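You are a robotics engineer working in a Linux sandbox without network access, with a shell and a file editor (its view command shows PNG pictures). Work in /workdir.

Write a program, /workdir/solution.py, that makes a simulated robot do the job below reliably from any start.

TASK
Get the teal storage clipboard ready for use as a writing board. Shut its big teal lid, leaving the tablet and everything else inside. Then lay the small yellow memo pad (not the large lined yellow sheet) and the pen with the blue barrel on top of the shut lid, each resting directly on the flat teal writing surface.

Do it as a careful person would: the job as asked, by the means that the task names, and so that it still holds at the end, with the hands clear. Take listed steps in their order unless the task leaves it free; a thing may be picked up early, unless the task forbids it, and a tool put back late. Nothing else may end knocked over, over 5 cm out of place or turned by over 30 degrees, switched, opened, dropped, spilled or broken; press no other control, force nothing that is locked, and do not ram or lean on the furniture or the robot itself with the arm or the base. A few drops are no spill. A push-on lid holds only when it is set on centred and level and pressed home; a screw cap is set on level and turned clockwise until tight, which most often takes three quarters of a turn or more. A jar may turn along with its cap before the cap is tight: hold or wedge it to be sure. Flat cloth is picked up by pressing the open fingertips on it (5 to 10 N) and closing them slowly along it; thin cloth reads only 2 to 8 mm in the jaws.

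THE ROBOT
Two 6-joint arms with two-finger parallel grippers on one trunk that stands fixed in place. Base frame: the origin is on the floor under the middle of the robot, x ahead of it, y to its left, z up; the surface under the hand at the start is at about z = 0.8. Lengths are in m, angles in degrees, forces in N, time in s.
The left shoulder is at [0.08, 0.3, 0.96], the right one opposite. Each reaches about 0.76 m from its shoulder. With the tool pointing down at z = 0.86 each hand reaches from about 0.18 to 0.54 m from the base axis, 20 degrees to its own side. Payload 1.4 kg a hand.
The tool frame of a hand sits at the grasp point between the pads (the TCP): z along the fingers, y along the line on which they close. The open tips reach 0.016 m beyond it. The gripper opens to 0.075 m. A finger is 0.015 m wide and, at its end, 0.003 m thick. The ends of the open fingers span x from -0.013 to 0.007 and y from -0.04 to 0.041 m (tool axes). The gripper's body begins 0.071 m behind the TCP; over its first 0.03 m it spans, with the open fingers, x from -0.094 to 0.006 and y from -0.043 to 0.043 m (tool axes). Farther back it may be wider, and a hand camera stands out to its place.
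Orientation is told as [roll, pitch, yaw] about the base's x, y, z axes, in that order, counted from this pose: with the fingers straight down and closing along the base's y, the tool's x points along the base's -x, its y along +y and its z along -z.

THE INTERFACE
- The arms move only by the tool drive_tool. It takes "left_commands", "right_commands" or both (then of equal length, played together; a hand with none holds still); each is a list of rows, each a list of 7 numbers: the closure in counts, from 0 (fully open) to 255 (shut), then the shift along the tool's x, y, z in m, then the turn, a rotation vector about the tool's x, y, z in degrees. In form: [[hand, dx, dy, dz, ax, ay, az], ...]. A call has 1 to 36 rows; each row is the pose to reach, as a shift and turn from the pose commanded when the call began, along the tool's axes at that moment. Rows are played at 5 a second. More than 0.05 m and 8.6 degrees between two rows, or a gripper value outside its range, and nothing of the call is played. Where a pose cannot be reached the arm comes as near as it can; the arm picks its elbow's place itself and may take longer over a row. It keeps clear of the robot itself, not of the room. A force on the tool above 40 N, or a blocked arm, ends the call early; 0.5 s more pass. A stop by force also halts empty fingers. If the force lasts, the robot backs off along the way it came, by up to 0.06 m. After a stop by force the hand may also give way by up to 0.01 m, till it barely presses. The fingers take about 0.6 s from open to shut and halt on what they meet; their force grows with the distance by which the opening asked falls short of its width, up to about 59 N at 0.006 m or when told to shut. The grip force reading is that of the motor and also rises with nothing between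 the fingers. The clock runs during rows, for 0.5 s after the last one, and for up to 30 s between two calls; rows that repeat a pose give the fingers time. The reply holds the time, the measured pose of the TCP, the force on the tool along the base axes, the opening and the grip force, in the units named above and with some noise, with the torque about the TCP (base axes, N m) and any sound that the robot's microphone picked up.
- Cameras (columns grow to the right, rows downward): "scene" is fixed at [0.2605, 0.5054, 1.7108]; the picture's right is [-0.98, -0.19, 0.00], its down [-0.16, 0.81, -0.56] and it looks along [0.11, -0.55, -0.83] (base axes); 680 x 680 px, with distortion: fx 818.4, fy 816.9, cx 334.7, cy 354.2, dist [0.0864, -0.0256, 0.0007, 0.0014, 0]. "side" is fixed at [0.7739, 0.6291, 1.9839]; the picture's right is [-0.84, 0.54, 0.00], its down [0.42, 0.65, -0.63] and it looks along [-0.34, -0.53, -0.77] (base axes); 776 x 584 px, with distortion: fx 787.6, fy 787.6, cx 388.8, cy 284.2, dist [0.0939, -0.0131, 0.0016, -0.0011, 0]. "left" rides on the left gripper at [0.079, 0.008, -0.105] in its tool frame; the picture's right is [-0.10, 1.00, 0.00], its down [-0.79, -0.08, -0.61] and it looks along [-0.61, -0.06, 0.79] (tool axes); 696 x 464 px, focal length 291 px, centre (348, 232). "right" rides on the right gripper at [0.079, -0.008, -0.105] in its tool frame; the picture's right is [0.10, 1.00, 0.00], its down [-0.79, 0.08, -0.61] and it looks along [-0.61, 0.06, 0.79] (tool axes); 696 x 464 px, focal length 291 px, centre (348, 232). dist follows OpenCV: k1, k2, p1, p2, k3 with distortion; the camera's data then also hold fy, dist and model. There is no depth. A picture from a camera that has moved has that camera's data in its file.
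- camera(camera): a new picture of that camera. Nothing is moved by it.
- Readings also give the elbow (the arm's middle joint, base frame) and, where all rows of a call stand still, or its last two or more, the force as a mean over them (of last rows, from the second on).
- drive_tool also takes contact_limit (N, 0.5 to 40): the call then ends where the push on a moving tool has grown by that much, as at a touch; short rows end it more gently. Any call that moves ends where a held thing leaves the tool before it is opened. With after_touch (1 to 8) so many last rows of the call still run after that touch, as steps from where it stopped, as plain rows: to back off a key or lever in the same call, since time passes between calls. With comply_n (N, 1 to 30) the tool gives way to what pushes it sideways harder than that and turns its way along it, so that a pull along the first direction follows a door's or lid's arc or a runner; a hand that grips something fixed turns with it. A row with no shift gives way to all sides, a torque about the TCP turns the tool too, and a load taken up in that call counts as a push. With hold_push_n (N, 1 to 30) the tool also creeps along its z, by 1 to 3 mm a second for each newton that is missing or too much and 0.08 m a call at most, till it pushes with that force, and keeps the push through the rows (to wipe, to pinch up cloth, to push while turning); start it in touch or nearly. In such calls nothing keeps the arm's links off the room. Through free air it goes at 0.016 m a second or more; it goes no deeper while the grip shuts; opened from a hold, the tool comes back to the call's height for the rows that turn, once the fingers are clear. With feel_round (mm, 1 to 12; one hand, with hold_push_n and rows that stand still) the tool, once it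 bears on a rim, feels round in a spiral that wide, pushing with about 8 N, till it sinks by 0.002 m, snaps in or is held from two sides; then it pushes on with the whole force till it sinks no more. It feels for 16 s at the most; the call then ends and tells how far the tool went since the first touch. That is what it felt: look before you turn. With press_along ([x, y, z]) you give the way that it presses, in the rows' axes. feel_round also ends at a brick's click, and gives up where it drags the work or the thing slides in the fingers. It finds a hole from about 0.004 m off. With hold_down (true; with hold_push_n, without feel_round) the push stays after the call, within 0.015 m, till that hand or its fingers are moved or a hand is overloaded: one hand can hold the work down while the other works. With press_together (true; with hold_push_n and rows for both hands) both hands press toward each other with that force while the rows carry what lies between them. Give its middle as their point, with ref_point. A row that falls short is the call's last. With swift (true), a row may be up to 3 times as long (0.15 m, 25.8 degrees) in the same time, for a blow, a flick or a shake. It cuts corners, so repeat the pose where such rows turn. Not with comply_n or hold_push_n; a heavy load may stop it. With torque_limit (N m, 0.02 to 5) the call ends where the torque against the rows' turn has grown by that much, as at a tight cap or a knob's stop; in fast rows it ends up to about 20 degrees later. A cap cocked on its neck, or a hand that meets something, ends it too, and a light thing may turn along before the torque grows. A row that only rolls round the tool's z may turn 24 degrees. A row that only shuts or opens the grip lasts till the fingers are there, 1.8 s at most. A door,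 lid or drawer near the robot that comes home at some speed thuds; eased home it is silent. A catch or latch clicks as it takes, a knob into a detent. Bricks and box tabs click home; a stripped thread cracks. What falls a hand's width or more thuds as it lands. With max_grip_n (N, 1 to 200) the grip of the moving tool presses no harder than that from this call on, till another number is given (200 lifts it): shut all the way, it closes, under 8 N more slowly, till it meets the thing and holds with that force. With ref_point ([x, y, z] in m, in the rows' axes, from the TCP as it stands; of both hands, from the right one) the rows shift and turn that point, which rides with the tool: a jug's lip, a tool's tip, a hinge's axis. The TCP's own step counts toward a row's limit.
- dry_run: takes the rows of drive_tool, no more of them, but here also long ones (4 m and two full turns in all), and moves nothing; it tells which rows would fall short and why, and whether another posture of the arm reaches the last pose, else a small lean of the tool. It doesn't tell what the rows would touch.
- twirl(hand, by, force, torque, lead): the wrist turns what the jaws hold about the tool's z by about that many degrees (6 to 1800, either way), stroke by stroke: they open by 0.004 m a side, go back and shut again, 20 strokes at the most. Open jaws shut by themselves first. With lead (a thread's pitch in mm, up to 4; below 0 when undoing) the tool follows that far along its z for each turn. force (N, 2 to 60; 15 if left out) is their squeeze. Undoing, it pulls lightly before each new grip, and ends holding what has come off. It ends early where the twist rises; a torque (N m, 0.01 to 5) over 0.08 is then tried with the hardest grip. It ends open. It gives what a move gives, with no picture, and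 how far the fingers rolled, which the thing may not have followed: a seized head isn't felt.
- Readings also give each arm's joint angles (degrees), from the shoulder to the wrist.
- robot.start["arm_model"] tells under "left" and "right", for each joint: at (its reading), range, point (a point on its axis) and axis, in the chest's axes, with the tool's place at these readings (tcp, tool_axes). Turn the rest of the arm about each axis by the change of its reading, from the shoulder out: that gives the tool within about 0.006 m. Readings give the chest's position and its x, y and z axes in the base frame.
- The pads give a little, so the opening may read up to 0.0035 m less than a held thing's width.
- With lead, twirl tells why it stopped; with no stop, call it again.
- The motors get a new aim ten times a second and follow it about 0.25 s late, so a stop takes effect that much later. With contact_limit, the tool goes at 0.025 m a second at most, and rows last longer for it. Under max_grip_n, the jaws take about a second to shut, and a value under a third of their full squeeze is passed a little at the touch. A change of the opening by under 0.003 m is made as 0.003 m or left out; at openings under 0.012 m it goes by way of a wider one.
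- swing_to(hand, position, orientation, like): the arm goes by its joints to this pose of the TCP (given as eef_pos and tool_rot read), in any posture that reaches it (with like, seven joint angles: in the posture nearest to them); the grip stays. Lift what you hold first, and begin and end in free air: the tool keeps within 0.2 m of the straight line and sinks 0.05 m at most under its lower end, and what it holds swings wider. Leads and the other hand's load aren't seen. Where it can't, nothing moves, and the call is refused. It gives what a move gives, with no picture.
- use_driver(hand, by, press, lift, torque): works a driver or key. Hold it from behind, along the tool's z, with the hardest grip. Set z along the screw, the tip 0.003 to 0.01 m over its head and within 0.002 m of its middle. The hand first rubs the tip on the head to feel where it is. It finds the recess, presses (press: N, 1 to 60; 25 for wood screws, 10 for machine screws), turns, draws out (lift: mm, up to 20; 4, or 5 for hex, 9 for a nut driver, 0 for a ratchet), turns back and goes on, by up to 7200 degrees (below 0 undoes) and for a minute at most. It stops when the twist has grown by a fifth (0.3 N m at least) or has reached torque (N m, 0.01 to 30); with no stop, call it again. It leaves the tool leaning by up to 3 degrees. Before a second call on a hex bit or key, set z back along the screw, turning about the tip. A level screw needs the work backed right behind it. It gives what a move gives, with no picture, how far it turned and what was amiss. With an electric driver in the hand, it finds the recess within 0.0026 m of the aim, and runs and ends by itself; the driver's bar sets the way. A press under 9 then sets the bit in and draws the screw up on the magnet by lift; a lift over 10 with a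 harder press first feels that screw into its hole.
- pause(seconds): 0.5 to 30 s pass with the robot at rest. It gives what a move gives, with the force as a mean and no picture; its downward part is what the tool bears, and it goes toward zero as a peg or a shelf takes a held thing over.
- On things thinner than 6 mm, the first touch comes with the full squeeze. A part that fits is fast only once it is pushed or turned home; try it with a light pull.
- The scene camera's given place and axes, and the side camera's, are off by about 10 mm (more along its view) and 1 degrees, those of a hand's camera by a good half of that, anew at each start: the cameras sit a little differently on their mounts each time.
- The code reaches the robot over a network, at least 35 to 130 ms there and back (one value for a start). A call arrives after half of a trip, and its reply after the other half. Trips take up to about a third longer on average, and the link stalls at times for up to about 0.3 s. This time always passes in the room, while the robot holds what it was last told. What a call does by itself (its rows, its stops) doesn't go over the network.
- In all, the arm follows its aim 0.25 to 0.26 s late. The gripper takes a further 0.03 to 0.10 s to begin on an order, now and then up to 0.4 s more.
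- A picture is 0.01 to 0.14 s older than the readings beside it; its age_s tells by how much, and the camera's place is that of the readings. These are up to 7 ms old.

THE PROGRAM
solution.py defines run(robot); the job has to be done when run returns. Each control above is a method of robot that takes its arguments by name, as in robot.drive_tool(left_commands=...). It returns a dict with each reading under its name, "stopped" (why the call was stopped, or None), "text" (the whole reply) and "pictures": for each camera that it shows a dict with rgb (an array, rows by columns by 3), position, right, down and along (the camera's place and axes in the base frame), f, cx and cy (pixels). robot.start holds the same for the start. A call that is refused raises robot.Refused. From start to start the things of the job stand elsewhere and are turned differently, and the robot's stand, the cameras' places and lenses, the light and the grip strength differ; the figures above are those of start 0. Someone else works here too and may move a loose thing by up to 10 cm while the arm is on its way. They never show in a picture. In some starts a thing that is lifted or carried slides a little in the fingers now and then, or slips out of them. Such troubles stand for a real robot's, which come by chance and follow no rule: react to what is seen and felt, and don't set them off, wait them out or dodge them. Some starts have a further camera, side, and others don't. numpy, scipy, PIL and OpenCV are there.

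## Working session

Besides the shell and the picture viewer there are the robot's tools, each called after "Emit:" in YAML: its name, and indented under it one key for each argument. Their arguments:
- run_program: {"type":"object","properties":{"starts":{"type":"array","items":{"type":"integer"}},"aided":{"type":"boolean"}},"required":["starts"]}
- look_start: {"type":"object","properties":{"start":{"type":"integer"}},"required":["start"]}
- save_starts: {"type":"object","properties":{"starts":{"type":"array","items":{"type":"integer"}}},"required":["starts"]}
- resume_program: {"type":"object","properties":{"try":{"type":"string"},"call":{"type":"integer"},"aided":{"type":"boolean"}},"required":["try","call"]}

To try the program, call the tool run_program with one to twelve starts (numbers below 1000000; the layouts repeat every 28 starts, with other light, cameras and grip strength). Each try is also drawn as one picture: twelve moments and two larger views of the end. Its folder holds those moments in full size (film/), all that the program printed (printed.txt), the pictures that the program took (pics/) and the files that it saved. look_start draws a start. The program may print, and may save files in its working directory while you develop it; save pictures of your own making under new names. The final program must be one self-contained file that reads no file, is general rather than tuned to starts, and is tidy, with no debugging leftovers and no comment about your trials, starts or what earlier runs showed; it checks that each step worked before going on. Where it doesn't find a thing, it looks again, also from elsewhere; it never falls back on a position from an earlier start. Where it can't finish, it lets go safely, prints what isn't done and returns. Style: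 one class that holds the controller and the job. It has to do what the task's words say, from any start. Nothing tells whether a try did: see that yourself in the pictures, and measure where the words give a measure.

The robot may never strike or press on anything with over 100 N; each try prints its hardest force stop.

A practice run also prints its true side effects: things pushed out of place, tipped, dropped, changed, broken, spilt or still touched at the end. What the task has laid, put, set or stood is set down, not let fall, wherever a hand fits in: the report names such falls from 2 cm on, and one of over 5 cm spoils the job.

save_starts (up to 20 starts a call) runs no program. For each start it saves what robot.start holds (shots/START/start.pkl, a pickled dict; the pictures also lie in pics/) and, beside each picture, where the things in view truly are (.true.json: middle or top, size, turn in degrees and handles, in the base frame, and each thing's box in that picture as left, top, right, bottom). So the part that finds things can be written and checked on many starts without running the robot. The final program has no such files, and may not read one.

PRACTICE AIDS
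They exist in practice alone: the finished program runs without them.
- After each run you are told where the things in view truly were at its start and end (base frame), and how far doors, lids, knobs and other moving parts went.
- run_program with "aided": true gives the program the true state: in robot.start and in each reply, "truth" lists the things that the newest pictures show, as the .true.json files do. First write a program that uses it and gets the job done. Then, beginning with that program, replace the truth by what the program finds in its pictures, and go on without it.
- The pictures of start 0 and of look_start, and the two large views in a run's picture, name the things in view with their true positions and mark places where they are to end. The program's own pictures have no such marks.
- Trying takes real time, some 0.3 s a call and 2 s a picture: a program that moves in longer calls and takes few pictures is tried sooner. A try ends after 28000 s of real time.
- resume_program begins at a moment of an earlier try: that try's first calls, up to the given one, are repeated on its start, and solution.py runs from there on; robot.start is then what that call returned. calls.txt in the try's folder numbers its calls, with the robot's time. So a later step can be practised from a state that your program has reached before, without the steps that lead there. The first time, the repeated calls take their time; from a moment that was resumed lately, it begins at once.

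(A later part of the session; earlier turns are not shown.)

```bash
cd /workdir && sed -n 561,1112p solution.py
```

```text
    def fit(self, name, colour, prior, cov):
        """Update a belief so that the silhouette meets the mask's edges.

        Gives the new belief, the share of the outline in view and how well that share is met.
        """
        information, state, step = inv(cov), prior, 1e-5
        nudges = np.vstack([np.zeros(STATE_SIZE), step * np.eye(STATE_SIZE)])
        for slack in (16, 12, 8, 5, 3, 2, 1, 1, 1):
            pixels, normals, depths = self.outline(name, state + nudges)
            if len(depths) < 10:
                return (prior, cov), 0, 0
            mask = np.where(self.hidden(name, state), np.float32("nan"), colour)
            in_view = np.isfinite(sample(mask, pixels[:1])[0])
            if in_view.sum() < 10:
                return (prior, cov), 0, 0
            tolerance = slack * np.hypot(0.8, SHAPE_ERROR[name] * self.lens["f"] / depths)
            misses = edge_offsets(mask, pixels[0], normals) / tolerance
            used = in_view & np.isfinite(misses)
            misses = misses[used]
            slopes = (((pixels[1:] - pixels[0]) * normals).sum(-1) / tolerance / step)[:, used]
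            # Neighbouring points err alike, so a whole outline counts as twenty measurements.
            weighted = slopes * (20 / len(depths) / (1 + (misses / 2) ** 2) ** 2)
            total = information + weighted @ slopes.T
            pull = weighted @ misses + information @ (prior - state)
            state = state + np.linalg.solve(total, pull)
        surprise = (state - prior) @ information @ (state - prior)
        match = np.sum(1 / (1 + (misses / 2.5) ** 4)) / in_view.sum() - surprise / 200
        return (state, inv(total)), in_view.mean(), match

    def colour_at(self, colour, points):
        """A colour's mask in the newest picture at some points; NaN where the hand hides them."""
        mask = np.where(self.hidden("desk", self.state), np.float32("nan"), self.masks[colour])
        pixels = self.project(apply(inv(self.camera(self.state)), points))
        return sample(mask, pixels.reshape(1, -1, 2)).reshape(points.shape[:-1])

    def pen_frame(self, frame):
        """The pen's frame, turned end for end if its dark grip shows beyond the other end."""
        frames = frame @ pose([0, 2 * BARREL[:, 0].mean()], yaw=[0, 180])
        left, middle, right = (self.colour_at("fingers", apply(frames, PEN_GRIP + (0, aside, 0)))
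                               for aside in (-0.013, 0, 0.013))
        contrast = np.nan_to_num(middle - (left + right) / 2, nan=0.3).mean(1)
        return frames[np.argmax(contrast + (0.1, 0))]

    def flat_guesses(self, name, rests):
        """Frames in which a patch of the mask is the thing, lying flat at one of some heights."""
        mask, camera = self.masks[name] * ~self.hidden(name, self.state), self.camera(self.state)
        for z in DESK + np.array(rests) + ITEMS[name][:, 2].max():
            for x, y, yaw in self.blobs(name, mask, self.lens, camera, z):
                frame = pose(x, y, z, yaw=yaw)
                if norm((frame - camera)[:3, 3]) > SHARP_SIGHT:
                    continue
                if name == "pen":
                    yield self.pen_frame(frame @ pose(-BARREL[:, 0].mean()))
                else:
                    yield from frame @ pose(yaw=[0, 180])

    def leaning_guesses(self, name):
        """Frames in which the thing slopes from the lid's edge to the desk or lies on the other."""
        board, solid = self.frame("board"), ITEMS[name]
        for frame in self.flat_guesses(name, [0.6 * BOARD_HEIGHT]):
            overhang = self.overhang(apply(frame, solid))
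            x, y, *_, yaw = values_of(inv(board) @ frame)
            if overhang.min() > 0.005:
                yield raised(frame, -0.01)
            elif overhang.max() > 0.02:
                slope = BOARD_HEIGHT / overhang.max()
                outward = np.sign((x, y)) * (np.abs((x, y)) > TRAY.max(0)[:2] - 0.01)
                pitch, roll = np.degrees(np.arctan(slope)) * outward * (1, -1)
                z = BOARD_HEIGHT - slope * overhang.mean() + solid[:, 2].max()
                yield board @ pose(x, y, z, roll, pitch) @ pose(yaw=yaw)

    def board_guesses(self):
        """Beliefs for those poses of a coarse grid that best cover the teal and the tablet."""
        camera, around = self.camera(self.state), np.arange(-0.4, 0.41, 0.04)
        blobs = self.blobs("board", self.masks["board"], self.lens, camera, DESK + 0.1)
        if not blobs:
            return []
        places = blobs[0][0] + around, blobs[0][1] + around, [DESK], [0], [0]
        guesses = [] if "lid" in self.done else [grid(*places, range(-180, 180, 15), [95])]
        if "board" in self.known:
            # Shut, it looks alike from both ends, so only turns near the last one are tried.
            yaws = values_of(self.frame("board"))[5] + np.arange(-30, 31, 15)
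            guesses.append(grid(*places, yaws, [0]))
        guesses = np.vstack(guesses)
        gain = 2 * self.masks["board"] + 1.5 * self.masks["tablet"] - 1
        gain = np.where(self.hidden("desk", self.state), 0, gain)[::8, ::8]
        face = grid((-0.14, 0.18), (-0.245, 0), [0])[[0, 1, 3, 2]]
        hinges = inv(camera) @ pose(*guesses.T[:6]) @ HINGE
        frames = np.stack([hinges, hinges @ pose(roll=-guesses[:, 6])], 1)
        scores = []
        for faces in np.round(self.project(apply(frames, face)) / 8).astype(np.int32):
            canvas = np.zeros(gain.shape, np.uint8)
            for corners in faces:
                cv2.fillConvexPoly(canvas, np.clip(corners, -500, 500), 1)
            scores.append(gain[canvas > 0].sum())
        return [self.belief(SLOTS["board"], guess, FLAT_SPREAD + (1 + guess[6] / 10,))
                for guess in guesses[np.argsort(scores)[-4:]]]

    def variants(self, name):
        """The present belief, and one with the lid fallen or the pad or the pen the other way."""
        twin = self.state.copy()
        if name == "pen":
            frame = self.grasp_frame(name)
            if np.allclose(self.pen_frame(frame), frame):
                twin[SLOTS[name]] += (0, 0, 0, 180, 0, 0)
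                return [(self.state, self.cov), (twin, self.cov)]
            return []
        if name == "pad":
            twin[SLOTS[name]] = values_of(self.frame(name) @ pose(yaw=180))
            return [(self.state, self.cov), (twin, self.cov)]
        return [(self.state, self.cov)] + [self.belief(LID_SLOT, 1, [2])] * int(self.lid_is_up())

    def hypotheses(self, name):
        """Groups of beliefs, the likeliest first: (bonus, least share in view, beliefs)."""
        def beliefs(frames, spread):
            return [self.belief(SLOTS[name], values_of(frame), spread) for frame in frames]

        if name == "fingers":
            yield 0, 0.3, [(self.state, self.cov)]
        elif name in self.known:
            yield 0.12, 0.2 if name == "board" else 0.3, self.variants(name)
        if name == "board":
            yield 0, 0.36, self.board_guesses()
        elif name in ITEMS:
            yield 0, 0.6, beliefs(self.flat_guesses(name, (0, BOARD_HEIGHT)), FLAT_SPREAD)
            yield -0.1, 0.6, beliefs(self.leaning_guesses(name), LEANING_SPREAD)

    def locate(self, name):
        """Adopt the belief about a thing that fits a picture best. True if one fits well."""
        best, top = None, 0.7
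        for bonus, least_share, beliefs in self.hypotheses(name):
            for guess in beliefs:
                belief, share, match = self.fit(name, self.masks[name], *guess)
                possible = name not in ITEMS or self.can_rest(name, belief[0])
                if possible and share > least_share and match + bonus > top:
                    best, top = belief, match + bonus
            if top > 0.92:
                break
        if best:
            self.state, self.cov = best
            self.known.add(name)
        return bool(best)

    def study(self, picture, names):
        """Take in a picture of the hand camera, and note which of the named things it shows."""
        rgb = picture["rgb"] * self.white_balance
        self.masks = {colour: self.colour_mask(rgb, colour) for colour in COLOURS}
        if "fingers" not in self.known:
            self.locate("fingers")
        self.seen = {name for name in names if self.locate(name)}
        if "pad" in names and "pad" not in self.seen:
            self.masks["pad"] = self.masks["pad in glare"]
            if self.locate("pad"):
                self.seen.add("pad")
        for name in self.seen & set(ITEMS):
            corner = (ITEMS[name].max(0) + 0.01) * (1, 1, 0)
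            rim = apply(self.grasp_frame(name), slab(-corner, corner))
            self.on_teal[name] = np.nansum(self.colour_at("board", rim) - 0.4) > 0
        self.assume(PLAY, 0, PLAY_SPREAD)

    def look_for(self, name):
        """Take a picture. True if it shows the thing."""
        # The small things count only once the lid is shut and the camera's errors are known.
        names = ("board", *ITEMS) if "lid" in self.done else ["board"]
        self.study(self.robot.camera(camera="right")["pictures"]["right"], names)
        return name in self.seen

    def is_still_there(self, name, tolerance):
        """Whether a new picture shows a thing, or failing that its colour, where it was."""
        before = self.frame(name)
        if not self.look_for(name):
            shown = self.cover(self.parts(name, self.state), 0) & ~self.hidden(name, self.state)
            return self.masks[name][shown].sum() > 0.65 * shown.sum()
        change = inv(before) @ self.frame(name)
        return norm(change[:3, 3]) < tolerance and abs(change[0, 0]) > np.cos(np.radians(10))

    def viewpoint(self, target, distances, used):
        """A pose from which the camera sees the target's points, away from the places used."""
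        middle = target.mean(0)
        lean, side, heading, aside, distance = grid(
            range(-15, 61, 15), range(-20, 41, 20), range(-100, 101, 25), (-0.3, 0, 0.3), distances
        ).T
        frames = pose(*middle, side, -lean, self.bearing(middle)) @ pose(yaw=heading) @ DOWN
        mount = inv(self.tool()) @ self.camera(self.state)
        sighted = apply(mount, distance[:, None] * (np.outer(aside, (1, 0, 0)) + (0, -0.35, 0.92)))
        frames = frames @ pose(*-sighted.T)

        cameras = frames @ mount
        clear = (~self.hidden("desk", self.state)).astype(np.float32)
        shown = np.nan_to_num(sample(clear, self.project(apply(inv(cameras), target)))).mean(1)
        points = apply(frames, self.hand_points(FULL_GAP))
        safe = (self.clearance(points) > 0.05) & (points[..., 2].min(1) > DESK + 0.09)
        safe &= box_distance(points, target).min(1) > 0.04
        safe &= points[..., 0].min(1) > self.pivots[0, 0] + 0.12
        swing = norm(self.solve(frames)[0] - (self.joints() + self.home) / 2, axis=1)
        steepness = (cameras[:, 2, 3] - middle[2]) / distance
        cost = self.strain(frames) + swing / 100 - 8 * shown - 4 * steepness
        cost[~safe] = np.inf
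        for place in used:
            cost += 60 * np.maximum(0, 0.15 - norm(cameras[:, :3, 3] - place, axis=1))
        return frames[np.argmin(cost)] if np.isfinite(cost.min()) else None

    def places_to_search(self, name):
        """Where it was last, where the fixed cameras show its colour, then all over the desk."""
        if name in self.known:
            yield from [None] * 2
        for camera in [key for key in ("scene", "side") if key in self.robot.start["pictures"]]:
            picture = self.robot.camera(camera=camera)["pictures"][camera]
            mask = self.colour_mask(picture["rgb"], name)
            level = DESK + (0.1 if name == "board" else 0.01)
            for x, y, _ in self.blobs(name, mask, picture, self.given_camera(picture), level)[:2]:
                yield x, y
        for bearing, distance in grid((0, 30, -20, 55), (0.45, 0.3, 0.6)):
            yield apply(pose(*self.pivots[0], yaw=bearing), np.array([(distance, 0, 0)]))[0, :2]

    def find(self, name, afresh=False):
        """Look from place to place till the thing is seen. False if it is seen nowhere."""
        used = [self.camera(self.state)[:3, 3]] if afresh else []
        distances = (0.38, 0.46, 0.54) if name == "board" else (0.24, 0.3)
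        extent = np.array((0.15, 0.15, 0.2) if name == "board" else (0.07, 0.07, 0.01))
        self.gap = FULL_GAP
        for place in self.places_to_search(name):
            if place is None:
                camera = self.camera(self.state)
                target = np.vstack([apply(camera @ frame, solid)
                                    for frame, solid in self.parts(name, self.state)])
                target += 0.02 * np.sign(target - target.mean(0))
            else:
                target = apply(pose(*place, DESK), slab(extent * (-1, -1, 0), extent))
            goal = self.viewpoint(target, distances, used)
            if goal is not None and self.travel(goal):
                used.append(self.camera(self.state)[:3, 3])
                if self.look_for(name):
                    return True
        return False

    # The lid

    def lid_is_up(self):
        return self.state[LID_ANGLE] > 8

    def lid_way(self, along, slant, first_tilt):
        """Poses that put the open jaws round the lid's free edge, ease it down and draw out."""
        start = self.state[LID_ANGLE]
        angle = np.r_[start - 20, start, np.linspace(start, 14, 8), 12, 12]
        radius = np.r_[0.33, 0.31, np.linspace(0.213, 0.227, 8), 0.25, 0.29]
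        tilt = np.interp(angle, (14, 91), (-22, first_tilt))
        lids = self.frame("board") @ HINGE @ pose(roll=-angle)
        return lids @ pose(along, -radius, roll=tilt + 90) @ pose(pitch=-slant) @ DOWN

    def ease_lid_down(self):
        styles = grid((-0.085, -0.1, -0.06), range(5, 46, 10), (25, 35, 43, 50))
        ways = np.stack([self.lid_way(*style) for style in styles], 1)
        cost = self.strain(*ways) + norm((styles - (-0.085, 25, 43)) / (0.1, 40, 40), axis=1)
        if not np.isfinite(cost.min()):
            raise RuntimeError("the lid is out of reach")
        style = styles[np.argmin(cost)]
        self.gap = FULL_GAP
        if not (self.travel(self.lid_way(*style)[0]) and self.is_still_there("board", 0.025)):
            return
        if not self.glide(*self.lid_way(*style)[1:]):
            self.glide(self.tool() @ pose(z=-0.07))
        self.rise()
        if not self.look_for("board"):
            self.assume(LID_SLOT, 1, [2])

    def touch(self, goal):
        """The height at which the hand comes to rest under a light push that is always the same."""
        self.play(self.solve(raised(goal, [NEAR]))[0])
        self.play(self.solve(raised(goal, [-0.007]))[0], SLOW, rest=2)
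        return self.tool()[2, 3]

    def press(self, goal, excess):
        """Push down harder and harder, till the force is by some excess over that at a click."""
        limit = LATCH_FORCE
        for depth in np.arange(0.014, 0.1, 0.007):
            pressed = self.play(self.solve(raised(goal, [-depth]))[0], SLOW / 2)
            force = self.reading["right_ft_force"][2]
            if self.clicked:
                limit = min(limit, force + excess)
            if not pressed or force > limit:
                break

    def press_latch(self):
        """Press the lid home with shut fingers. The latch clicks a little before it takes."""
        spot = apply(self.frame("board"), np.array([(0.002, -0.1, BOARD_HEIGHT)]))[0]
        goal = self.fingertip_pose([spot])
        if not self.hover_shut(goal):
            return False
        ajar = self.touch(goal)
        for excess in (10, LATCH_FORCE):
            self.press(goal, excess)
            stays_down = self.touch(goal) < ajar - 0.0015
            if stays_down and self.clicked:
                break
        self.rise()
        return stays_down or self.clicked

    def shut_lid(self):
        for _ in range(6):
            if not self.find("board", afresh=True):
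                raise RuntimeError("the clipboard was lost from sight")
            if self.lid_is_up():
                self.ease_lid_down()
            elif self.press_latch():
                self.assume(LID_SLOT, 0, [0.3])
                self.done.add("lid")
                return
        raise RuntimeError("the lid does not shut")

    # The pad and the pen

    def grasps(self, name):
        """(cost, tool pose, opening) of the grasps that the arm reaches, the best first."""
        frame, solid = self.grasp_frame(name), ITEMS[name]
        rolls = (0, -4, 4) if name == "pad" else (0, -6, 6, -12, 12, -18, 18, -24, 24)
        alongs = np.linspace(-0.6, 0.6, 5) * solid[:, 0].max()
        flip, lean, roll, along = grid((0, 180), range(-40, 41, 10), rolls, alongs).T
        holds = pose(along, roll=roll) @ pose(pitch=lean, yaw=flip) @ DOWN @ pose(z=-0.011)
        goals = frame @ resting(holds, self.hand_points(np.ptp(solid[:, 1])), solid[:, 2].min())
        ease = (self.strain(goals, raised(goals, HOVER)) + abs(lean) / 25 + abs(along) / 0.01
                + abs(roll) / max(rolls) * 3 + abs(self.solve(goals)[0][:, 5] - self.aim[5]) / 200)
        found = []
        for narrowed, gap in enumerate(OPENINGS[name]):
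            points = apply(goals, self.hand_points(gap))
            room = self.clearance(points, self.neighbours(name))
            cost = ease + narrowed + np.maximum(0, 0.005 - room) / 0.002
            usable = np.isfinite(cost) & (room > -0.001)
            usable &= apply(goals, CAMERA_CASE)[..., 2].min(1) > frame[2, 3] + 0.01
            found += [(cost[i], goals[i], gap) for i in np.flatnonzero(usable)]
        return sorted(found, key=lambda grasp: grasp[0])

    def grasp_frame(self, name):
        """A thing's frame, leaving out how far the pen has rolled."""
        return pose(*self.state[SLOTS[name]] * (1, 1, 1, name != "pen", 1, 1))

    def neighbours(self, name):
        others = {"clip", *ITEMS} - {name}
        return others if self.lies_on_board(name) else others | {"board"}

    def lies_flat(self, name):
        return np.ptp(apply(self.grasp_frame(name), ITEMS[name])[:, 2]) < 0.016

    def lies_on_board(self, name):
        return self.lies_flat(name) and self.frame(name)[2, 3] > DESK + BOARD_HEIGHT

    def load(self, name, hold):
        """The points of the hand and of the thing that it holds, in the tool frame."""
        return np.vstack([self.hand_points(OPENINGS[name][0]), apply(inv(hold), ITEMS[name])])

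    def carry_way(self, name, hold, spot):
        """The tool poses that hold a thing level, just high enough, over its place and a spot."""
        ends = np.stack([levelled(self.frame(name)), levelled(spot)]) @ hold
        room = CARRY_ROOM * (1 if self.lies_flat(name) else 1.4)
        return resting(ends, self.load(name, hold), DESK + BOARD_HEIGHT + room)

    def placement(self, name, hold):
        """(cost, the thing's pose) of the best spot on the lid that can be reached with a hold."""
        solid, load, others = ITEMS[name], self.load(name, hold), {"clip", *ITEMS} - {name}
        along, across, turn = grid(np.arange(-0.09, 0.11, 0.02), np.arange(-0.08, 0.081, 0.02),
                                   range(-150, 151, 15)).T
        yaw = values_of(inv(self.frame("board")) @ self.frame(name))[5]
        local = pose(along, across, BOARD_HEIGHT + solid[:, 2].max(), yaw=yaw + turn)
        spots = self.frame("board") @ local
        margin = self.writing_room(apply(spots, solid))
        room = self.clearance(apply(spots @ hold, load), others)
        # The pen may roll a little; the pad keeps to the end without the clip to leave it room.
        wish = {"pad": 0.022, "pen": 0.04}[name]
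        cost = (np.maximum(0, wish - margin) / 0.006 + np.maximum(0, 0.025 - room) / 0.008
                + abs(across) / 0.2 + abs(turn) / 150)
        if name == "pad":
            cost += apply(local, solid)[..., 0].max(1) / 0.025 + 2
        free = (margin > 0.012) & (room > 0.006)
        if free.any():
            spots, goals = spots[free], spots[free] @ hold
            cost = cost[free] + self.strain(goals, raised(goals, HOVER))
            for i in np.argsort(cost)[:min(40, np.isfinite(cost).sum())]:
                way = line(*self.carry_way(name, hold, spots[i]))
                room = self.clearance(apply(way, load), others)
                if room.min() > min(0.01, room[0] - 0.002) and self.solve(way)[1].min() > 2:
                    return cost[i], spots[i]
        return np.inf, None

    def plan(self, name):
        """The best way to move a thing onto the lid: (gripping pose, opening, releasing pose)."""
        best, least = None, np.inf
        for cost, grasp, gap in self.grasps(name)[:20]:
            if cost + 1 > least:
                break
            hold = inv(self.grasp_frame(name)) @ grasp
            further_cost, spot = self.placement(name, hold)
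            if cost + further_cost < least:
                best, least = (grasp, gap, spot @ hold), cost + further_cost
        return best

    def holds(self, name):
        return abs(self.reading["right_finger_gap"] - np.ptp(ITEMS[name][:, 1])) < 0.006

    def home_in(self, name, grasp, gap):
        """Come close over a thing, correcting the grasp by sight. None if it lies elsewhere."""
        self.gap = gap
        if not self.travel(raised(grasp, HOVER)):
            return None
        self.set_jaws(gap)
        for tolerance in (0, 0.004, 0.007, 0.01):
            before = self.state[SLOTS[name]].copy()
            # From close by, the newest picture has to outweigh the older ones.
            self.cov[SLOTS[name], SLOTS[name]] += np.diag(np.square((0.005, 0.005, 0, 0, 0, 2)))
            if not self.is_still_there(name, 0.015):
                return None
            now = self.state[SLOTS[name]]
            turn = (now[5] - before[5] + 90) % 180 - 90
            grasp = pose(*now[:3], yaw=turn) @ pose(*-before[:3]) @ grasp
            if norm((now - before)[:3]) < tolerance:
                break
            self.glide(raised(grasp, NEAR))
        return grasp

    def grip(self, name, grasp):
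        """Sink round the thing and shut the jaws. True if they hold it."""
        gap = self.gap
        landing = apply(grasp, grid((-0.004, 0.004), (-gap / 2, gap / 2), [TIP]))
        on_paper = np.nanmax(np.r_[0, self.colour_at("paper", landing)]) > 0.5
        # Only beside a thing that lies flat do the fingertips find something to stop on.
        borne = self.lies_flat(name) and not self.lies_on_board(name)
        # A slanting hand has to sink on while its lower finger closes in.
        firmly = borne and not on_paper and abs(grasp[2, 1]) > 0.05
        if self.lower(grasp, 0.03 if borne else 0.002, firmly) < 0.02:
            if on_paper:
                self.lift_off()
            self.set_jaws(0)
            if self.holds(name):
                return True
            self.set_jaws(gap)
        self.misses[name] += 1
        return False

    def carry(self, name, hold, spot):
        """Take the thing low over a spot on the lid, for as long as it stays in the jaws."""
        for goal in self.carry_way(name, hold, spot):
            if not (self.glide(goal) and self.glide(goal, lag=self.lag()) and self.holds(name)):
                break

    def set_down(self, name, hold):
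        """Set the thing, if it is still held, on whatever is under it, and open the jaws."""
        place, solid = self.tool() @ inv(hold), ITEMS[name]
        level = DESK + BOARD_HEIGHT * (self.overhang(apply(place, solid)).min() < 0)
        goal = resting(self.tool(), self.load(name, hold), level)
        if self.holds(name) and goal[2, 3] < self.tool()[2, 3]:
            self.lower(goal)
        x, y, *_, yaw = values_of(place)
        self.assume(SLOTS[name], (x, y, level + solid[:, 2].max(), 0, 0, yaw), FLAT_SPREAD)
        self.set_jaws(OPENINGS[name][0])

    def rake(self, name):
        """Drag a thing that the jaws cannot get round into the open with the shut fingertips."""
        points = apply(self.frame(name), ITEMS[name])
        top = self.frame(name)[:3, 3] + (0, 0, ITEMS[name][:, 2].max())
        ways = apply(pose(yaw=range(0, 360, 15)), grid((0.015, 0.03, 0.05), [0], [0]))
        moved = points + ways[:, :, None]
        room = self.clearance(moved, self.neighbours(name))
        if self.lies_on_board(name):
            room = np.minimum(room, self.writing_room(moved))
        # The desk is sure to go on under the hand's first place; toward the robot it ends.
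        astray = top + ways[:, -1] - self.home_tool[:3, 3]
        cost = norm(astray, axis=1) + 3 * np.maximum(0, -astray[:, 0])
        way = ways[np.argmin(cost - 2 * np.minimum(room, 0.03).sum(1)), -1]
        goal = self.fingertip_pose([top - 0.06 * way, top + way])
        if self.hover_shut(goal):
            self.lower(goal, firmly=True)
            self.glide(pose(*way) @ raised(self.tool(), -0.002), step=SLOW, lag=self.lag())

    def is_laid(self, name):
        points = apply(self.frame(name), ITEMS[name])
        apart = self.clearance(points, {"clip", "pad"} - {name}) > 0
        return apart and self.lies_on_board(name) and self.writing_room(points) > 0.007

    def handle(self, name, replans=2):
        """One attempt to bring a thing onto the lid, or at least to where it can be gripped."""
        plan = self.plan(name) if self.misses[name] < 2 else None
        if plan is None:
            self.misses[name] = 0
            self.rake(name)
            return
        grasp, gap, release = plan
        grasp = self.home_in(name, grasp, gap)
        if grasp is None:
            if replans and name in self.seen:
                self.rise()
                self.handle(name, replans - 1)
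        elif self.grip(name, grasp):
            hold = inv(self.grasp_frame(name)) @ self.tool()
            try:
                self.carry(name, hold, release @ inv(hold))
            finally:
                self.set_down(name, hold)

    def lay_things(self):
        """Work till the lid, and both things on it, have been seen since the last touch."""
        attempts = dict.fromkeys(ITEMS, 0)
        while True:
            if not self.find("board"):
                raise RuntimeError("the clipboard was lost from sight")
            seen = self.seen
            # A thing that keeps failing lets the other go first.
            for name in sorted(ITEMS, key=lambda name: attempts[name] // 4):
                if not (name in seen and self.is_laid(name) or self.find(name)):
                    continue
                if not self.is_laid(name):
                    if attempts[name] < 12:
                        break
                elif self.on_teal[name]:
                    self.done.add(name)
            else:
                return
            attempts[name] += 1
            self.done -= set(ITEMS)
            self.handle(name)
            self.rise()

    # The job

    def move_left_hand_aside(self):
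        rows = [[0, 0.01 * k, 0.025 * k, -0.012 * k, 0, 0, -4 * k] for k in range(1, 5)]
        self.note(self.robot.drive_tool(left_commands=rows))

    def work(self):
        self.study(self.robot.start["pictures"]["right"], [])
        self.move_left_hand_aside()
        if not self.find("board"):
            raise RuntimeError("the clipboard was not found")
        self.shut_lid()
        self.lay_things()

    def withdraw(self):
        if self.gap < FULL_GAP:
            self.set_jaws(FULL_GAP)
            self.rise()
        self.travel(raised(self.home_tool, 0.1))

    def run(self):
        for stage in (self.work, self.withdraw):
            try:
                stage()
            except (RuntimeError, ValueError, cv2.error, self.robot.Refused) as trouble:
                print("Stopped:", trouble)
        left = [step for name, step in STEPS.items() if name not in self.done]
        print("Not done: " + "; ".join(left) if left else "The clipboard is ready.")


def run(robot):
    ClipboardJob(robot).run()
```

```bash
cd /workdir && cp solution.py dev/final_v4.py && cat dev/build.sh && cat dev/tail.py | head -90 && cat dev/sum.sh && cat dev/cs.py; for s in 17 19; do echo == $s; awk '{printf "%s:%s(%s) ", $1, substr($4,1,2), $2}' runs/023_start$s/calls.txt; echo; done
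```

```text
cd /workdir; cat dev/core.py dev/tail.py $1 > solution.py


# ---- development harness (not part of the final program)
import pickle, time, traceback
np.set_printoptions(precision=4, suppress=True, linewidth=220)


class Tap:
    def __init__(s, robot):
        s.r = robot; s.start = robot.start; s.Refused = robot.Refused; s.log = [("start", {}, dict(robot.start), None)]; s.job = None

    def __getattr__(s, name):
        def call(**kw):
            try:
                rep = getattr(s.r, name)(**kw)
            except s.Refused as e:
                s.log.append((name, kw, str(e), None)); say("REFUSED", name, e); raise
            s.log.append((name, kw, dict(rep), None))
            if name != "camera":
                extra = [l for l in rep["text"].split("\n") if not l.startswith(("left_", "right_", "chest", "t:", "left joints", "right joints", "stops so far", "stopped in"))]
                T = s.job.tool(np.array(rep["right_joint angles"])[s.job.driven])
                low = apply(T, s.job.hand_points(rep["right_finger_gap"]))[:, 2].min()
                say("#%d" % (len(s.log) - 1), name[0], len(kw.get("right_commands", [])), brief(T), "low %.4f" % low,
                    "F", rep["right_ft_force"], "gap", rep["right_finger_gap"], rep["stopped"] or "", extra or "")
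            return rep
        return call


DEPTH = [0]
OUT = []


def say(*a):
    OUT.append("  " * DEPTH[0] + " ".join(str(v) for v in a))


def brief(v):
    if isinstance(v, np.ndarray) and v.shape == (4, 4):
        return "<%s %s>" % (v[:3, 3].round(3), Rotation.from_matrix((v @ DOWN)[:3, :3]).as_euler("xyz", degrees=True).round(0))
    if isinstance(v, tuple):
        return "(" + ", ".join(brief(u) for u in v) + ")"
    return "%.4f" % v if isinstance(v, float) else str(v)


def traced(job):
    def wrap(name):
        f = getattr(job, name)
        def g(*a, **k):
            say(name, brief(a)); DEPTH[0] += 1; t = time.process_time()
            try:
                r = f(*a, **k)
            finally:
                DEPTH[0] -= 1
            say("->", name, brief(r), "%.1fs" % (time.process_time() - t)); return r
        setattr(job, name, g)
    for name in "find ease_lid_down press_latch touch plan home_in grip carry set_down lower handle rake stay lift_off".split():
        if hasattr(job, name): wrap(name)
    fits, fit, study = [], job.fit, job.study
    def fit2(name, *a, **k):
        r = fit(name, *a, **k); fits.append((name, r[1], r[2])); return r
    def study2(picture, *a, **k):
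        fits.clear(); study(picture, *a, **k); seen = job.seen
        say("#%d" % (len(job.robot.log) - 1), "look", *["%s %s" % (n, np.r_[job.state[SLOTS[n]][:3].round(3), job.state[SLOTS[n]][3:].round(1)].tolist()) for n in sorted(seen)],
            "|", *["%s %.2f/%.2f" % (n[:2], *max([f[1:] for f in fits if f[0] == n and f[1] > .2], key=lambda f: f[1])) for n in sorted({f[0] for f in fits if f[1] > .2})])
        job.robot.log[-1] = job.robot.log[-1][:3] + ((job.state.copy(), set(job.known), job.reading, seen),)
        return seen
    job.fit, job.study = fit2, study2
    return job


def run(robot):
    tap = Tap(robot)
    try:
        tap.job = traced(JOB(tap)); tap.job.run()
    except Exception:
        print(traceback.format_exc()[-900:]); say(traceback.format_exc())
    finally:
        say("state", tap.job.state[:21])
        open("out.txt", "w").write("\n".join(OUT) + "\n")
        pickle.dump(tap.log, open("log.pkl", "wb"))


JOB = ClipboardJob
for d in runs/$1_*; do echo "$d touch $(grep -- '-> touch' $d/out.txt | awk '{printf $3" "}') click@$(grep 'click' $d/out.txt | sed 's/.*F \[.*, \(.*\)\] gap.*/\1/' | tr '\n' ' ') lower $(grep -- '-> lower' $d/out.txt | awk '{printf $3" "}') pick $(grep -- '-> grip' $d/out.txt | awk '{printf $3" "}') rake $(grep -c -- '-> rake' $d/out.txt) stay $(grep -c -- '-> stay' $d/out.txt) looks $(grep -c ' look' $d/out.txt) $(grep -o "gap [0-9.]* .*[a-z].*" $d/out.txt | grep -v "heard: click" | cut -c1-200)"; done
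import sys,glob,re,ast
for d in sorted(glob.glob(f'runs/{sys.argv[1]}_*')):
    print(d); ev=None
    for l in open(d+'/out.txt'):
        if l.startswith('CYCLE'):
            _,k,name,_,t=l.split(' ',4); t=ast.literal_eval(t); ev=[k,name,str(t.get(name)).replace(' ','')]
        elif ev and l.strip().startswith('-> grip'): ev.append('pick'+l.split()[2][0])
        elif ev and l.strip().startswith('-> rake'): ev.append('rake')
        elif ev and l.strip().startswith('handle'): ev.append(l.split()[1])
        elif ev and 'stopped in' in l: ev.append('STOP:'+l.split('hand): ')[1][:28])
        elif 'Error' in l: print(l)
        elif l.startswith('RESULT'):
            m=re.match(r'RESULT (\[.*?\]) (\d+) calls (.*)',l); t=ast.literal_eval(m[3])
            print(' '.join(ev),'=>',len(ast.literal_eval(m[1])),m[2],[v[0][2] for v in t.values()]); ev=None
== 17
1:dr(1.6) 2:ca(1.6) 3:dr(5.3) 4:ca(5.4) 5:dr(11.1) 6:ca(11.2) 7:dr(14.8) 8:ca(14.9) 9:dr(20.8) 10:dr(26.4) 11:dr(28.2) 12:ca(28.3) 13:dr(31.9) 14:ca(32.0) 15:dr(34.5) 16:dr(40.1) 17:dr(41.6) 18:dr(42.6) 19:dr(45.2) 20:dr(46.6) 21:dr(48.0) 22:dr(49.4) 23:dr(50.9) 24:dr(52.9) 25:dr(55.5) 26:dr(57.5) 27:dr(60.5) 28:ca(60.6) 29:ca(61.0) 30:ca(61.1) 31:dr(64.0) 32:ca(64.0) 33:dr(67.9) 34:dr(69.1) 35:ca(69.2) 36:dr(71.1) 37:ca(71.2) 38:dr(74.5) 39:dr(77.5) 40:ca(77.6) 41:dr(80.5) 42:ca(80.6) 43:dr(83.8) 44:dr(85.1) 45:ca(85.2) 46:dr(86.8) 47:ca(86.9) 48:dr(89.1) 49:dr(90.5) 50:dr(91.5) 51:dr(92.5) 52:dr(95.1) 53:dr(97.0) 54:dr(98.0) 55:dr(102.8) 56:dr(103.8) 57:dr(104.8) 58:dr(106.2) 59:dr(107.2) 60:dr(108.4) 61:dr(109.8) 62:dr(111.9) 63:dr(115.5) 64:ca(115.6) 65:dr(118.5) 66:ca(118.5) 67:dr(122.3) 68:dr(123.5) 69:ca(123.6) 70:dr(125.4) 71:ca(125.5) 72:dr(127.7) 73:dr(129.1) 74:dr(130.1) 75:dr(131.2) 76:dr(133.9) 77:dr(135.8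) 78:dr(136.9) 79:dr(141.9) 80:dr(142.9) 81:dr(143.9) 82:dr(145.5) 83:dr(146.5) 84:dr(147.5) 85:dr(148.5) 86:dr(149.9) 87:dr(151.3) 88:dr(153.4) 89:dr(158.1) 90:ca(158.2) 91:dr(160.9) 
== 19
1:dr(1.5) 2:ca(1.6) 3:dr(5.9) 4:ca(6.1) 5:dr(9.6) 6:ca(9.7) 7:dr(12.7) 8:ca(12.8) 9:dr(18.5) 10:dr(23.9) 11:dr(25.7) 12:ca(25.8) 13:dr(30.0) 14:ca(30.1) 15:dr(33.2) 16:dr(39.0) 17:dr(40.4) 18:dr(41.4) 19:dr(44.0) 20:dr(45.5) 21:dr(46.9) 22:dr(48.3) 23:dr(49.6) 24:dr(51.1) 25:dr(52.5) 26:dr(54.7) 27:dr(57.3) 28:dr(59.3) 29:dr(62.9) 30:ca(63.0) 31:ca(63.2) 32:dr(66.0) 33:ca(66.1) 34:dr(69.7) 35:dr(70.9) 36:ca(71.0) 37:dr(73.7) 38:dr(75.8) 39:dr(77.0) 40:ca(77.1) 41:dr(79.0) 42:ca(79.1) 43:dr(80.8) 44:dr(82.5) 45:dr(83.5) 46:dr(84.5) 47:dr(87.1) 48:dr(88.7) 49:dr(89.7) 50:dr(92.8) 51:sw(93.6) 52:dr(96.1) 53:dr(98.1) 54:dr(101.8) 55:ca(101.9) 56:dr(105.4) 57:ca(105.5) 58:dr(110.3) 59:dr(111.5) 60:ca(111.6) 61:dr(113.4) 62:ca(113.4) 63:dr(115.5) 64:dr(117.1) 65:dr(118.1) 66:dr(120.1) 67:dr(121.7) 68:dr(122.7) 69:dr(127.8) 70:dr(128.8) 71:dr(130.0) 72:dr(131.7) 73:dr(132.7) 74:dr(133.7) 75:dr(134.8) 76:dr(136.2) 77:dr(138.2) 78:dr(142.3) 79:ca(142.4) 80:dr(145.6) 81:ca(145.7) 82:dr(149.9) 83:dr(151.3) 84:ca(151.4) 85:dr(153.0) 86:ca(153.1) 87:dr(155.1) 88:dr(156.5) 89:dr(157.5) 90:dr(158.7) 91:dr(161.6) 92:dr(163.4) 93:dr(164.6) 94:dr(171.4) 95:dr(172.4) 96:dr(173.4) 97:dr(175.0) 98:dr(176.0) 99:dr(177.0) 100:dr(178.0) 101:dr(179.4) 102:dr(181.4) 103:dr(185.5) 104:ca(185.6) 105:dr(189.0) 
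```

View /workdir/runs/023_start19/film.png

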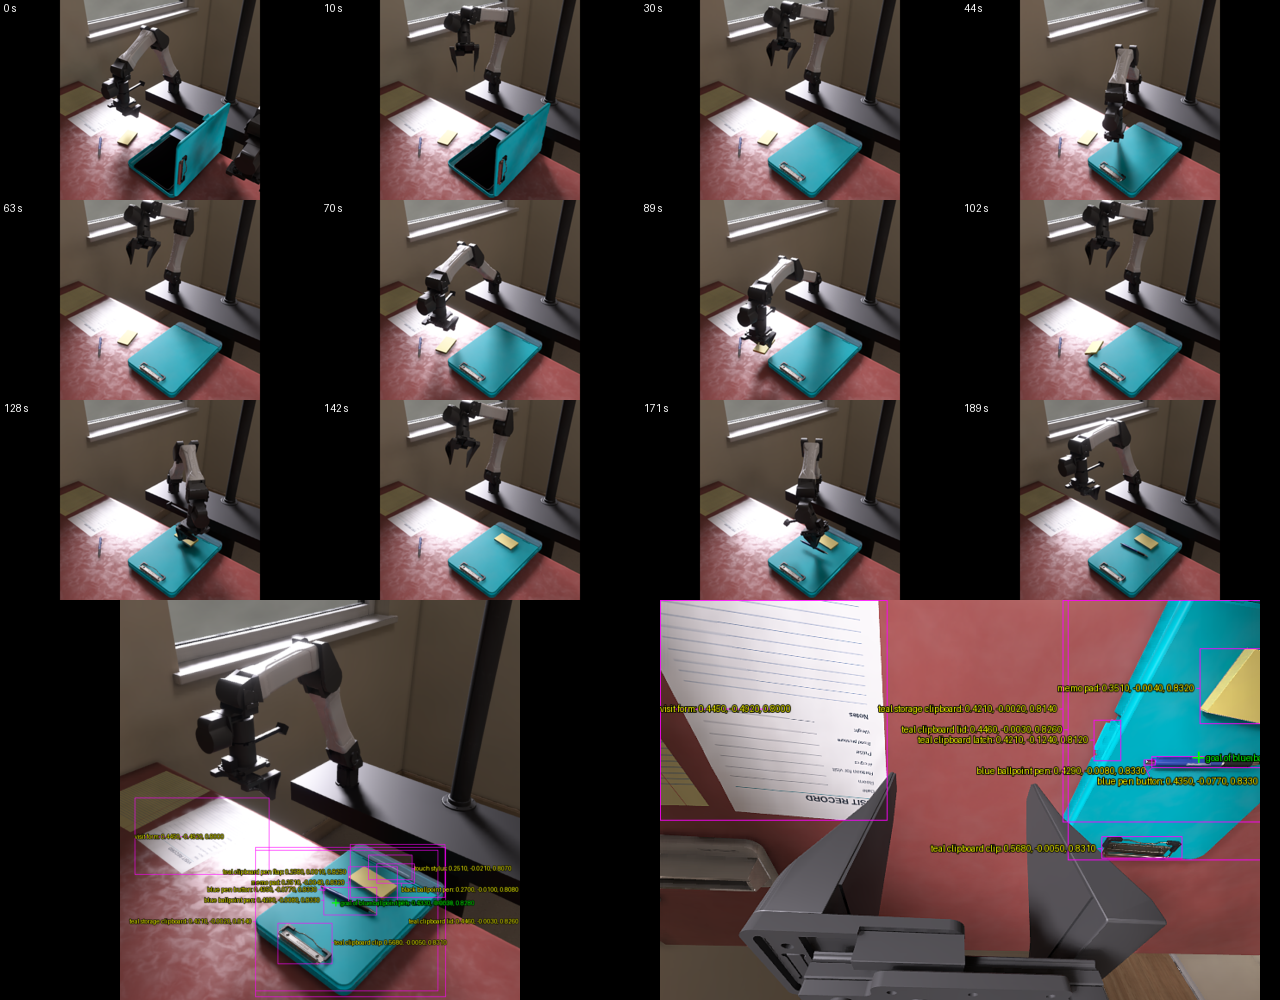

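View /workdir/runs/023_start17/film.png

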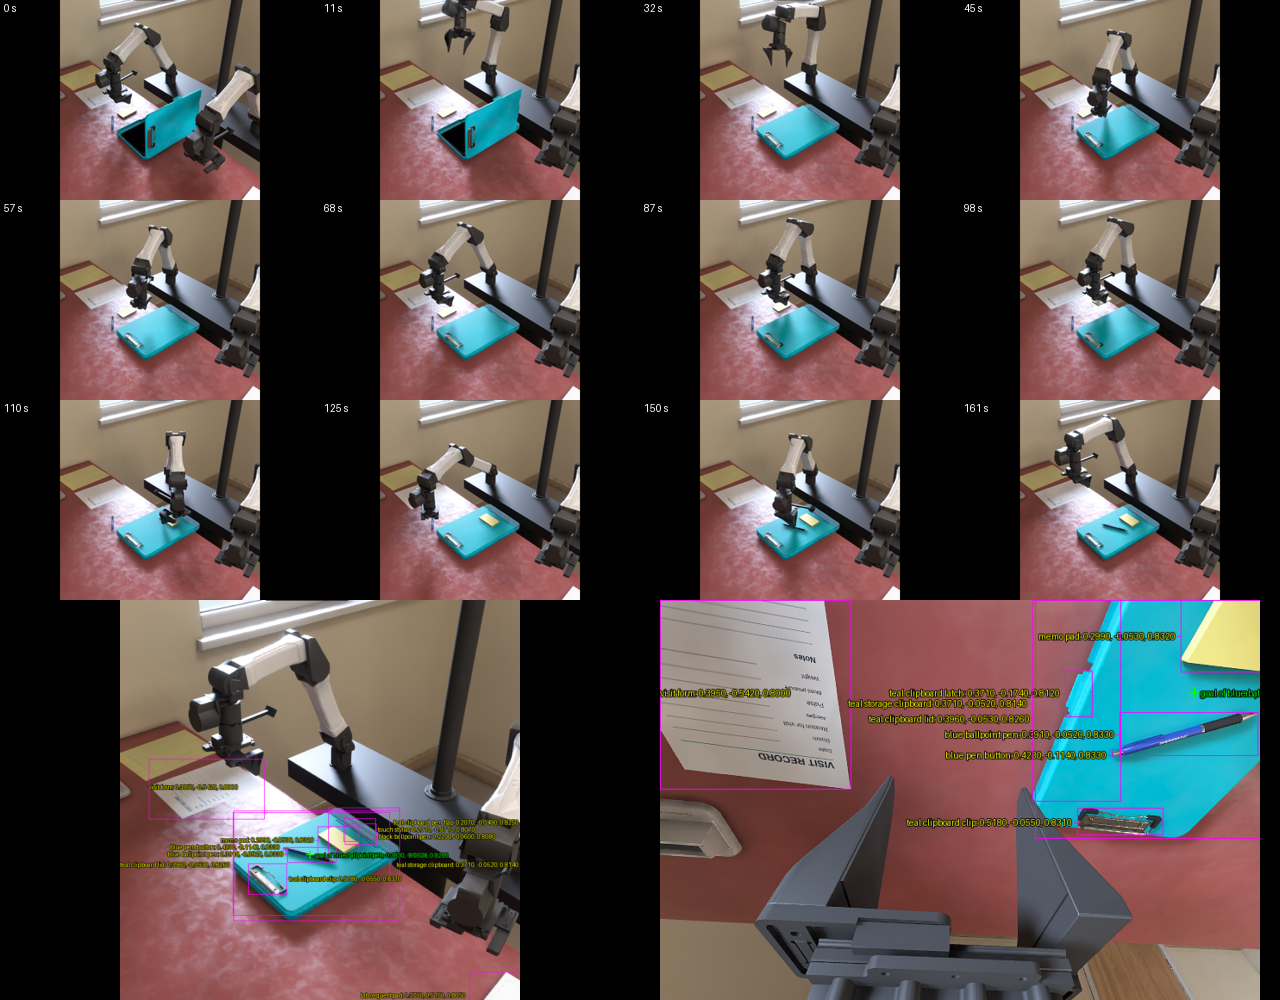

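```bash
cd /workdir && sh dev/build.sh && tail -3 solution.py
```

```text
JOB = ClipboardJob
```

Emit:
run_program:
  starts: [21,17]

```text
start 21: the program ran to its end; ended at 149 s after 81 calls; force stops 0; side effects: none; picture: runs/025_start21/film.png
truly, at the start (base frame, m): teal clipboard lid middle [0.399, 0.132, 0.941], turned to 91.0 degrees (shut 0.0, open 110.0); memo pad middle [0.36, -0.191, 0.804], turned 177.0 degrees; teal clipboard writing board top [0.385, 0.134, 0.941], turned 89.0 degrees; blue ballpoint pen middle [0.591, -0.217, 0.805], turned 141.0 degrees; visit form middle [0.395, -0.492, 0.8], its own corners [[0.259, -0.379, 0.8], [0.252, -0.595, 0.801], [0.531, -0.605, 0.8], [0.538, -0.389, 0.8]], 100% lying open; teal clipboard clip middle [0.521, 0.135, 0.941], turned to -0.0 degrees (shut 0.0, open 50.0); tablet volume-down key middle [0.457, -0.094, 0.812], slid to -0.0 (shut 0.0, open 0.001); tablet volume-up key middle [0.479, -0.094, 0.812], slid to -0.0 (shut 0.0, open 0.001); tablet power key middle [0.517, -0.094, 0.812], slid to -0.0 (shut 0.0, open 0.001); teal clipboard latch middle [0.375, 0.121, 1.063], turned to -0.0 degrees (shut 0.0, open 30.0); blue pen button middle [0.646, -0.26, 0.805], slid to -0.0 (shut 0.0, open 0.005); lab request pad middle [0.375, 0.565, 0.805], turned -84.0 degrees; memo pad middle [0.263, -0.059, 0.807], turned -91.0 degrees; black pen button middle [0.219, 0.059, 0.808], slid to -0.0 (shut 0.0, open 0.005); tablet middle [0.42, -0.002, 0.81], turned -90.0 degrees; teal storage clipboard middle [0.371, -0.002, 0.814], turned -91.0 degrees
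truly, at the end (base frame, m): teal clipboard lid middle [0.396, -0.003, 0.826], turned to -0.0 degrees (shut 0.0, open 110.0); memo pad middle [0.3, -0.002, 0.832], turned -92.0 degrees; teal clipboard writing board top [0.383, -0.003, 0.828], turned -91.0 degrees; blue ballpoint pen middle [0.371, -0.067, 0.833], turned -173.0 degrees; lab request pad middle [0.375, 0.565, 0.805], turned -84.0 degrees; teal clipboard latch middle [0.371, -0.124, 0.812], turned to -0.0 degrees (shut 0.0, open 30.0); visit form middle [0.395, -0.492, 0.8], its own corners [[0.259, -0.379, 0.8], [0.252, -0.595, 0.801], [0.531, -0.605, 0.8], [0.538, -0.389, 0.8]], 100% lying open; blue pen button middle [0.44, -0.058, 0.833], slid to -0.0 (shut 0.0, open 0.005); memo pad middle [0.263, -0.059, 0.807], turned -91.0 degrees; pen pot middle [0.665, 0.47, 0.849], turned -90.0 degrees; rubber stamp middle [0.58, 0.635, 0.839], turned -82.0 degrees; tablet middle [0.42, -0.002, 0.81], turned -90.0 degrees; teal storage clipboard middle [0.371, -0.002, 0.814], turned -91.0 degrees; teal clipboard clip middle [0.518, -0.005, 0.831], turned to -0.0 degrees (shut 0.0, open 50.0); screen cloth middle [0.342, 0.74, 0.801], its own corners [[0.262, 0.815, 0.801], [0.269, 0.67, 0.801], [0.414, 0.67, 0.801], [0.407, 0.814, 0.801]], 100% lying open; touch stylus middle [0.201, -0.021, 0.807], turned 88.0 degrees
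truly, parts that move: teal clipboard lid turns from 0 (shut) to 110 (open) degrees: 91 at the start, -0 to 91 on the way, -0 at the end; teal clipboard clip turns from 0 (shut) to 50 (open) degrees: -0 at the start, -0 to -0 on the way, -0 at the end; tablet volume-down key slides from 0 (shut) to 1 (open) mm: -0 at the start, -0 to -0 on the way, -0 at the end; tablet volume-up key slides from 0 (shut) to 1 (open) mm: -0 at the start, -0 to -0 on the way, -0 at the end; tablet power key slides from 0 (shut) to 1 (open) mm: -0 at the start, -0 to -0 on the way, -0 at the end; teal clipboard latch turns from 0 (shut) to 30 (open) degrees: -0 at the start, -0 to 5.5 on the way, -0 at the end; blue pen button slides from 0 (shut) to 5 (open) mm: -0 at the start, -0 to -0 on the way, -0 at the end; black pen button slides from 0 (shut) to 5 (open) mm: -0 at the start, -0 to -0 on the way, -0 at the end
The clipboard is ready.

start 17: the program ran to its end; ended at 204 s after 119 calls; force stops 0; side effects: none; picture: runs/025_start17/film.png
truly, at the start (base frame, m): teal clipboard lid middle [0.399, 0.082, 0.941], turned to 91.0 degrees (shut 0.0, open 110.0); memo pad middle [0.405, -0.281, 0.804], turned -178.0 degrees; teal clipboard writing board top [0.385, 0.084, 0.941], turned 89.0 degrees; blue ballpoint pen middle [0.515, -0.259, 0.805], turned -124.0 degrees; tablet volume-down key middle [0.457, -0.144, 0.812], slid to -0.0 (shut 0.0, open 0.001); tablet volume-up key middle [0.479, -0.144, 0.812], slid to -0.0 (shut 0.0, open 0.001); blue pen button middle [0.553, -0.2, 0.805], slid to -0.0 (shut 0.0, open 0.005); lab request pad middle [0.375, 0.515, 0.805], turned -84.0 degrees; memo pad middle [0.263, -0.109, 0.807], turned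 -91.0 degrees; teal clipboard clip middle [0.521, 0.085, 0.941], turned to -0.0 degrees (shut 0.0, open 50.0); visit form middle [0.395, -0.542, 0.8], its own corners [[0.259, -0.429, 0.8], [0.252, -0.645, 0.801], [0.531, -0.655, 0.8], [0.538, -0.439, 0.8]], 100% lying open; tablet middle [0.42, -0.052, 0.81], turned -90.0 degrees; teal storage clipboard middle [0.371, -0.052, 0.814], turned -91.0 degrees; teal clipboard latch middle [0.375, 0.071, 1.063], turned to -0.0 degrees (shut 0.0, open 30.0); pen pot middle [0.665, 0.42, 0.849], turned -90.0 degrees; touch stylus middle [0.201, -0.071, 0.807], turned 88.0 degrees
truly, at the end (base frame, m): teal clipboard lid middle [0.396, -0.053, 0.826], turned to -0.0 degrees (shut 0.0, open 110.0); memo pad middle [0.299, -0.054, 0.832], turned -92.0 degrees; teal clipboard writing board top [0.383, -0.053, 0.828], turned -91.0 degrees; blue ballpoint pen middle [0.395, -0.052, 0.833], turned 117.0 degrees; lab request pad middle [0.375, 0.515, 0.805], turned -84.0 degrees; teal clipboard latch middle [0.371, -0.174, 0.812], turned to -0.0 degrees (shut 0.0, open 30.0); blue pen button middle [0.427, -0.114, 0.833], slid to -0.0 (shut 0.0, open 0.005); visit form middle [0.395, -0.542, 0.8], its own corners [[0.259, -0.429, 0.8], [0.252, -0.645, 0.801], [0.531, -0.655, 0.8], [0.538, -0.439, 0.8]], 100% lying open; rubber stamp middle [0.58, 0.585, 0.839], turned -82.0 degrees; teal storage clipboard middle [0.371, -0.052, 0.814], turned -91.0 degrees; teal clipboard clip middle [0.518, -0.055, 0.831], turned to -0.0 degrees (shut 0.0, open 50.0); screen cloth middle [0.342, 0.69, 0.801], its own corners [[0.262, 0.765, 0.801], [0.269, 0.62, 0.801], [0.414, 0.62, 0.801], [0.407, 0.764, 0.801]], 100% lying open; pen pot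 middle [0.665, 0.42, 0.849], turned -90.0 degrees; touch stylus middle [0.201, -0.071, 0.807], turned 88.0 degrees; black ballpoint pen middle [0.22, -0.061, 0.808], turned -90.0 degrees; teal clipboard pen flap middle [0.207, -0.05, 0.825], turned to -0.0 degrees (shut 0.0, open 91.0)
truly, parts that move: teal clipboard lid turns from 0 (shut) to 110 (open) degrees: 91 at the start, -0 to 91 on the way, -0 at the end; tablet volume-down key slides from 0 (shut) to 1 (open) mm: -0 at the start, -0 to -0 on the way, -0 at the end; tablet volume-up key slides from 0 (shut) to 1 (open) mm: -0 at the start, -0 to -0 on the way, -0 at the end; blue pen button slides from 0 (shut) to 5 (open) mm: -0 at the start, -0 to -0 on the way, -0 at the end; teal clipboard clip turns from 0 (shut) to 50 (open) degrees: -0 at the start, -0 to -0 on the way, -0 at the end; teal clipboard latch turns from 0 (shut) to 30 (open) degrees: -0 at the start, -0 to 7.8 on the way, -0 at the end; teal clipboard pen flap turns from 0 (shut) to 91 (open) degrees: -0 at the start, -0 to -0 on the way, -0 at the end; ink pad lid turns from 0 (shut) to 115 (open) degrees: -0 at the start, -0 to -0 on the way, -0 at the end
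The clipboard is ready.
```

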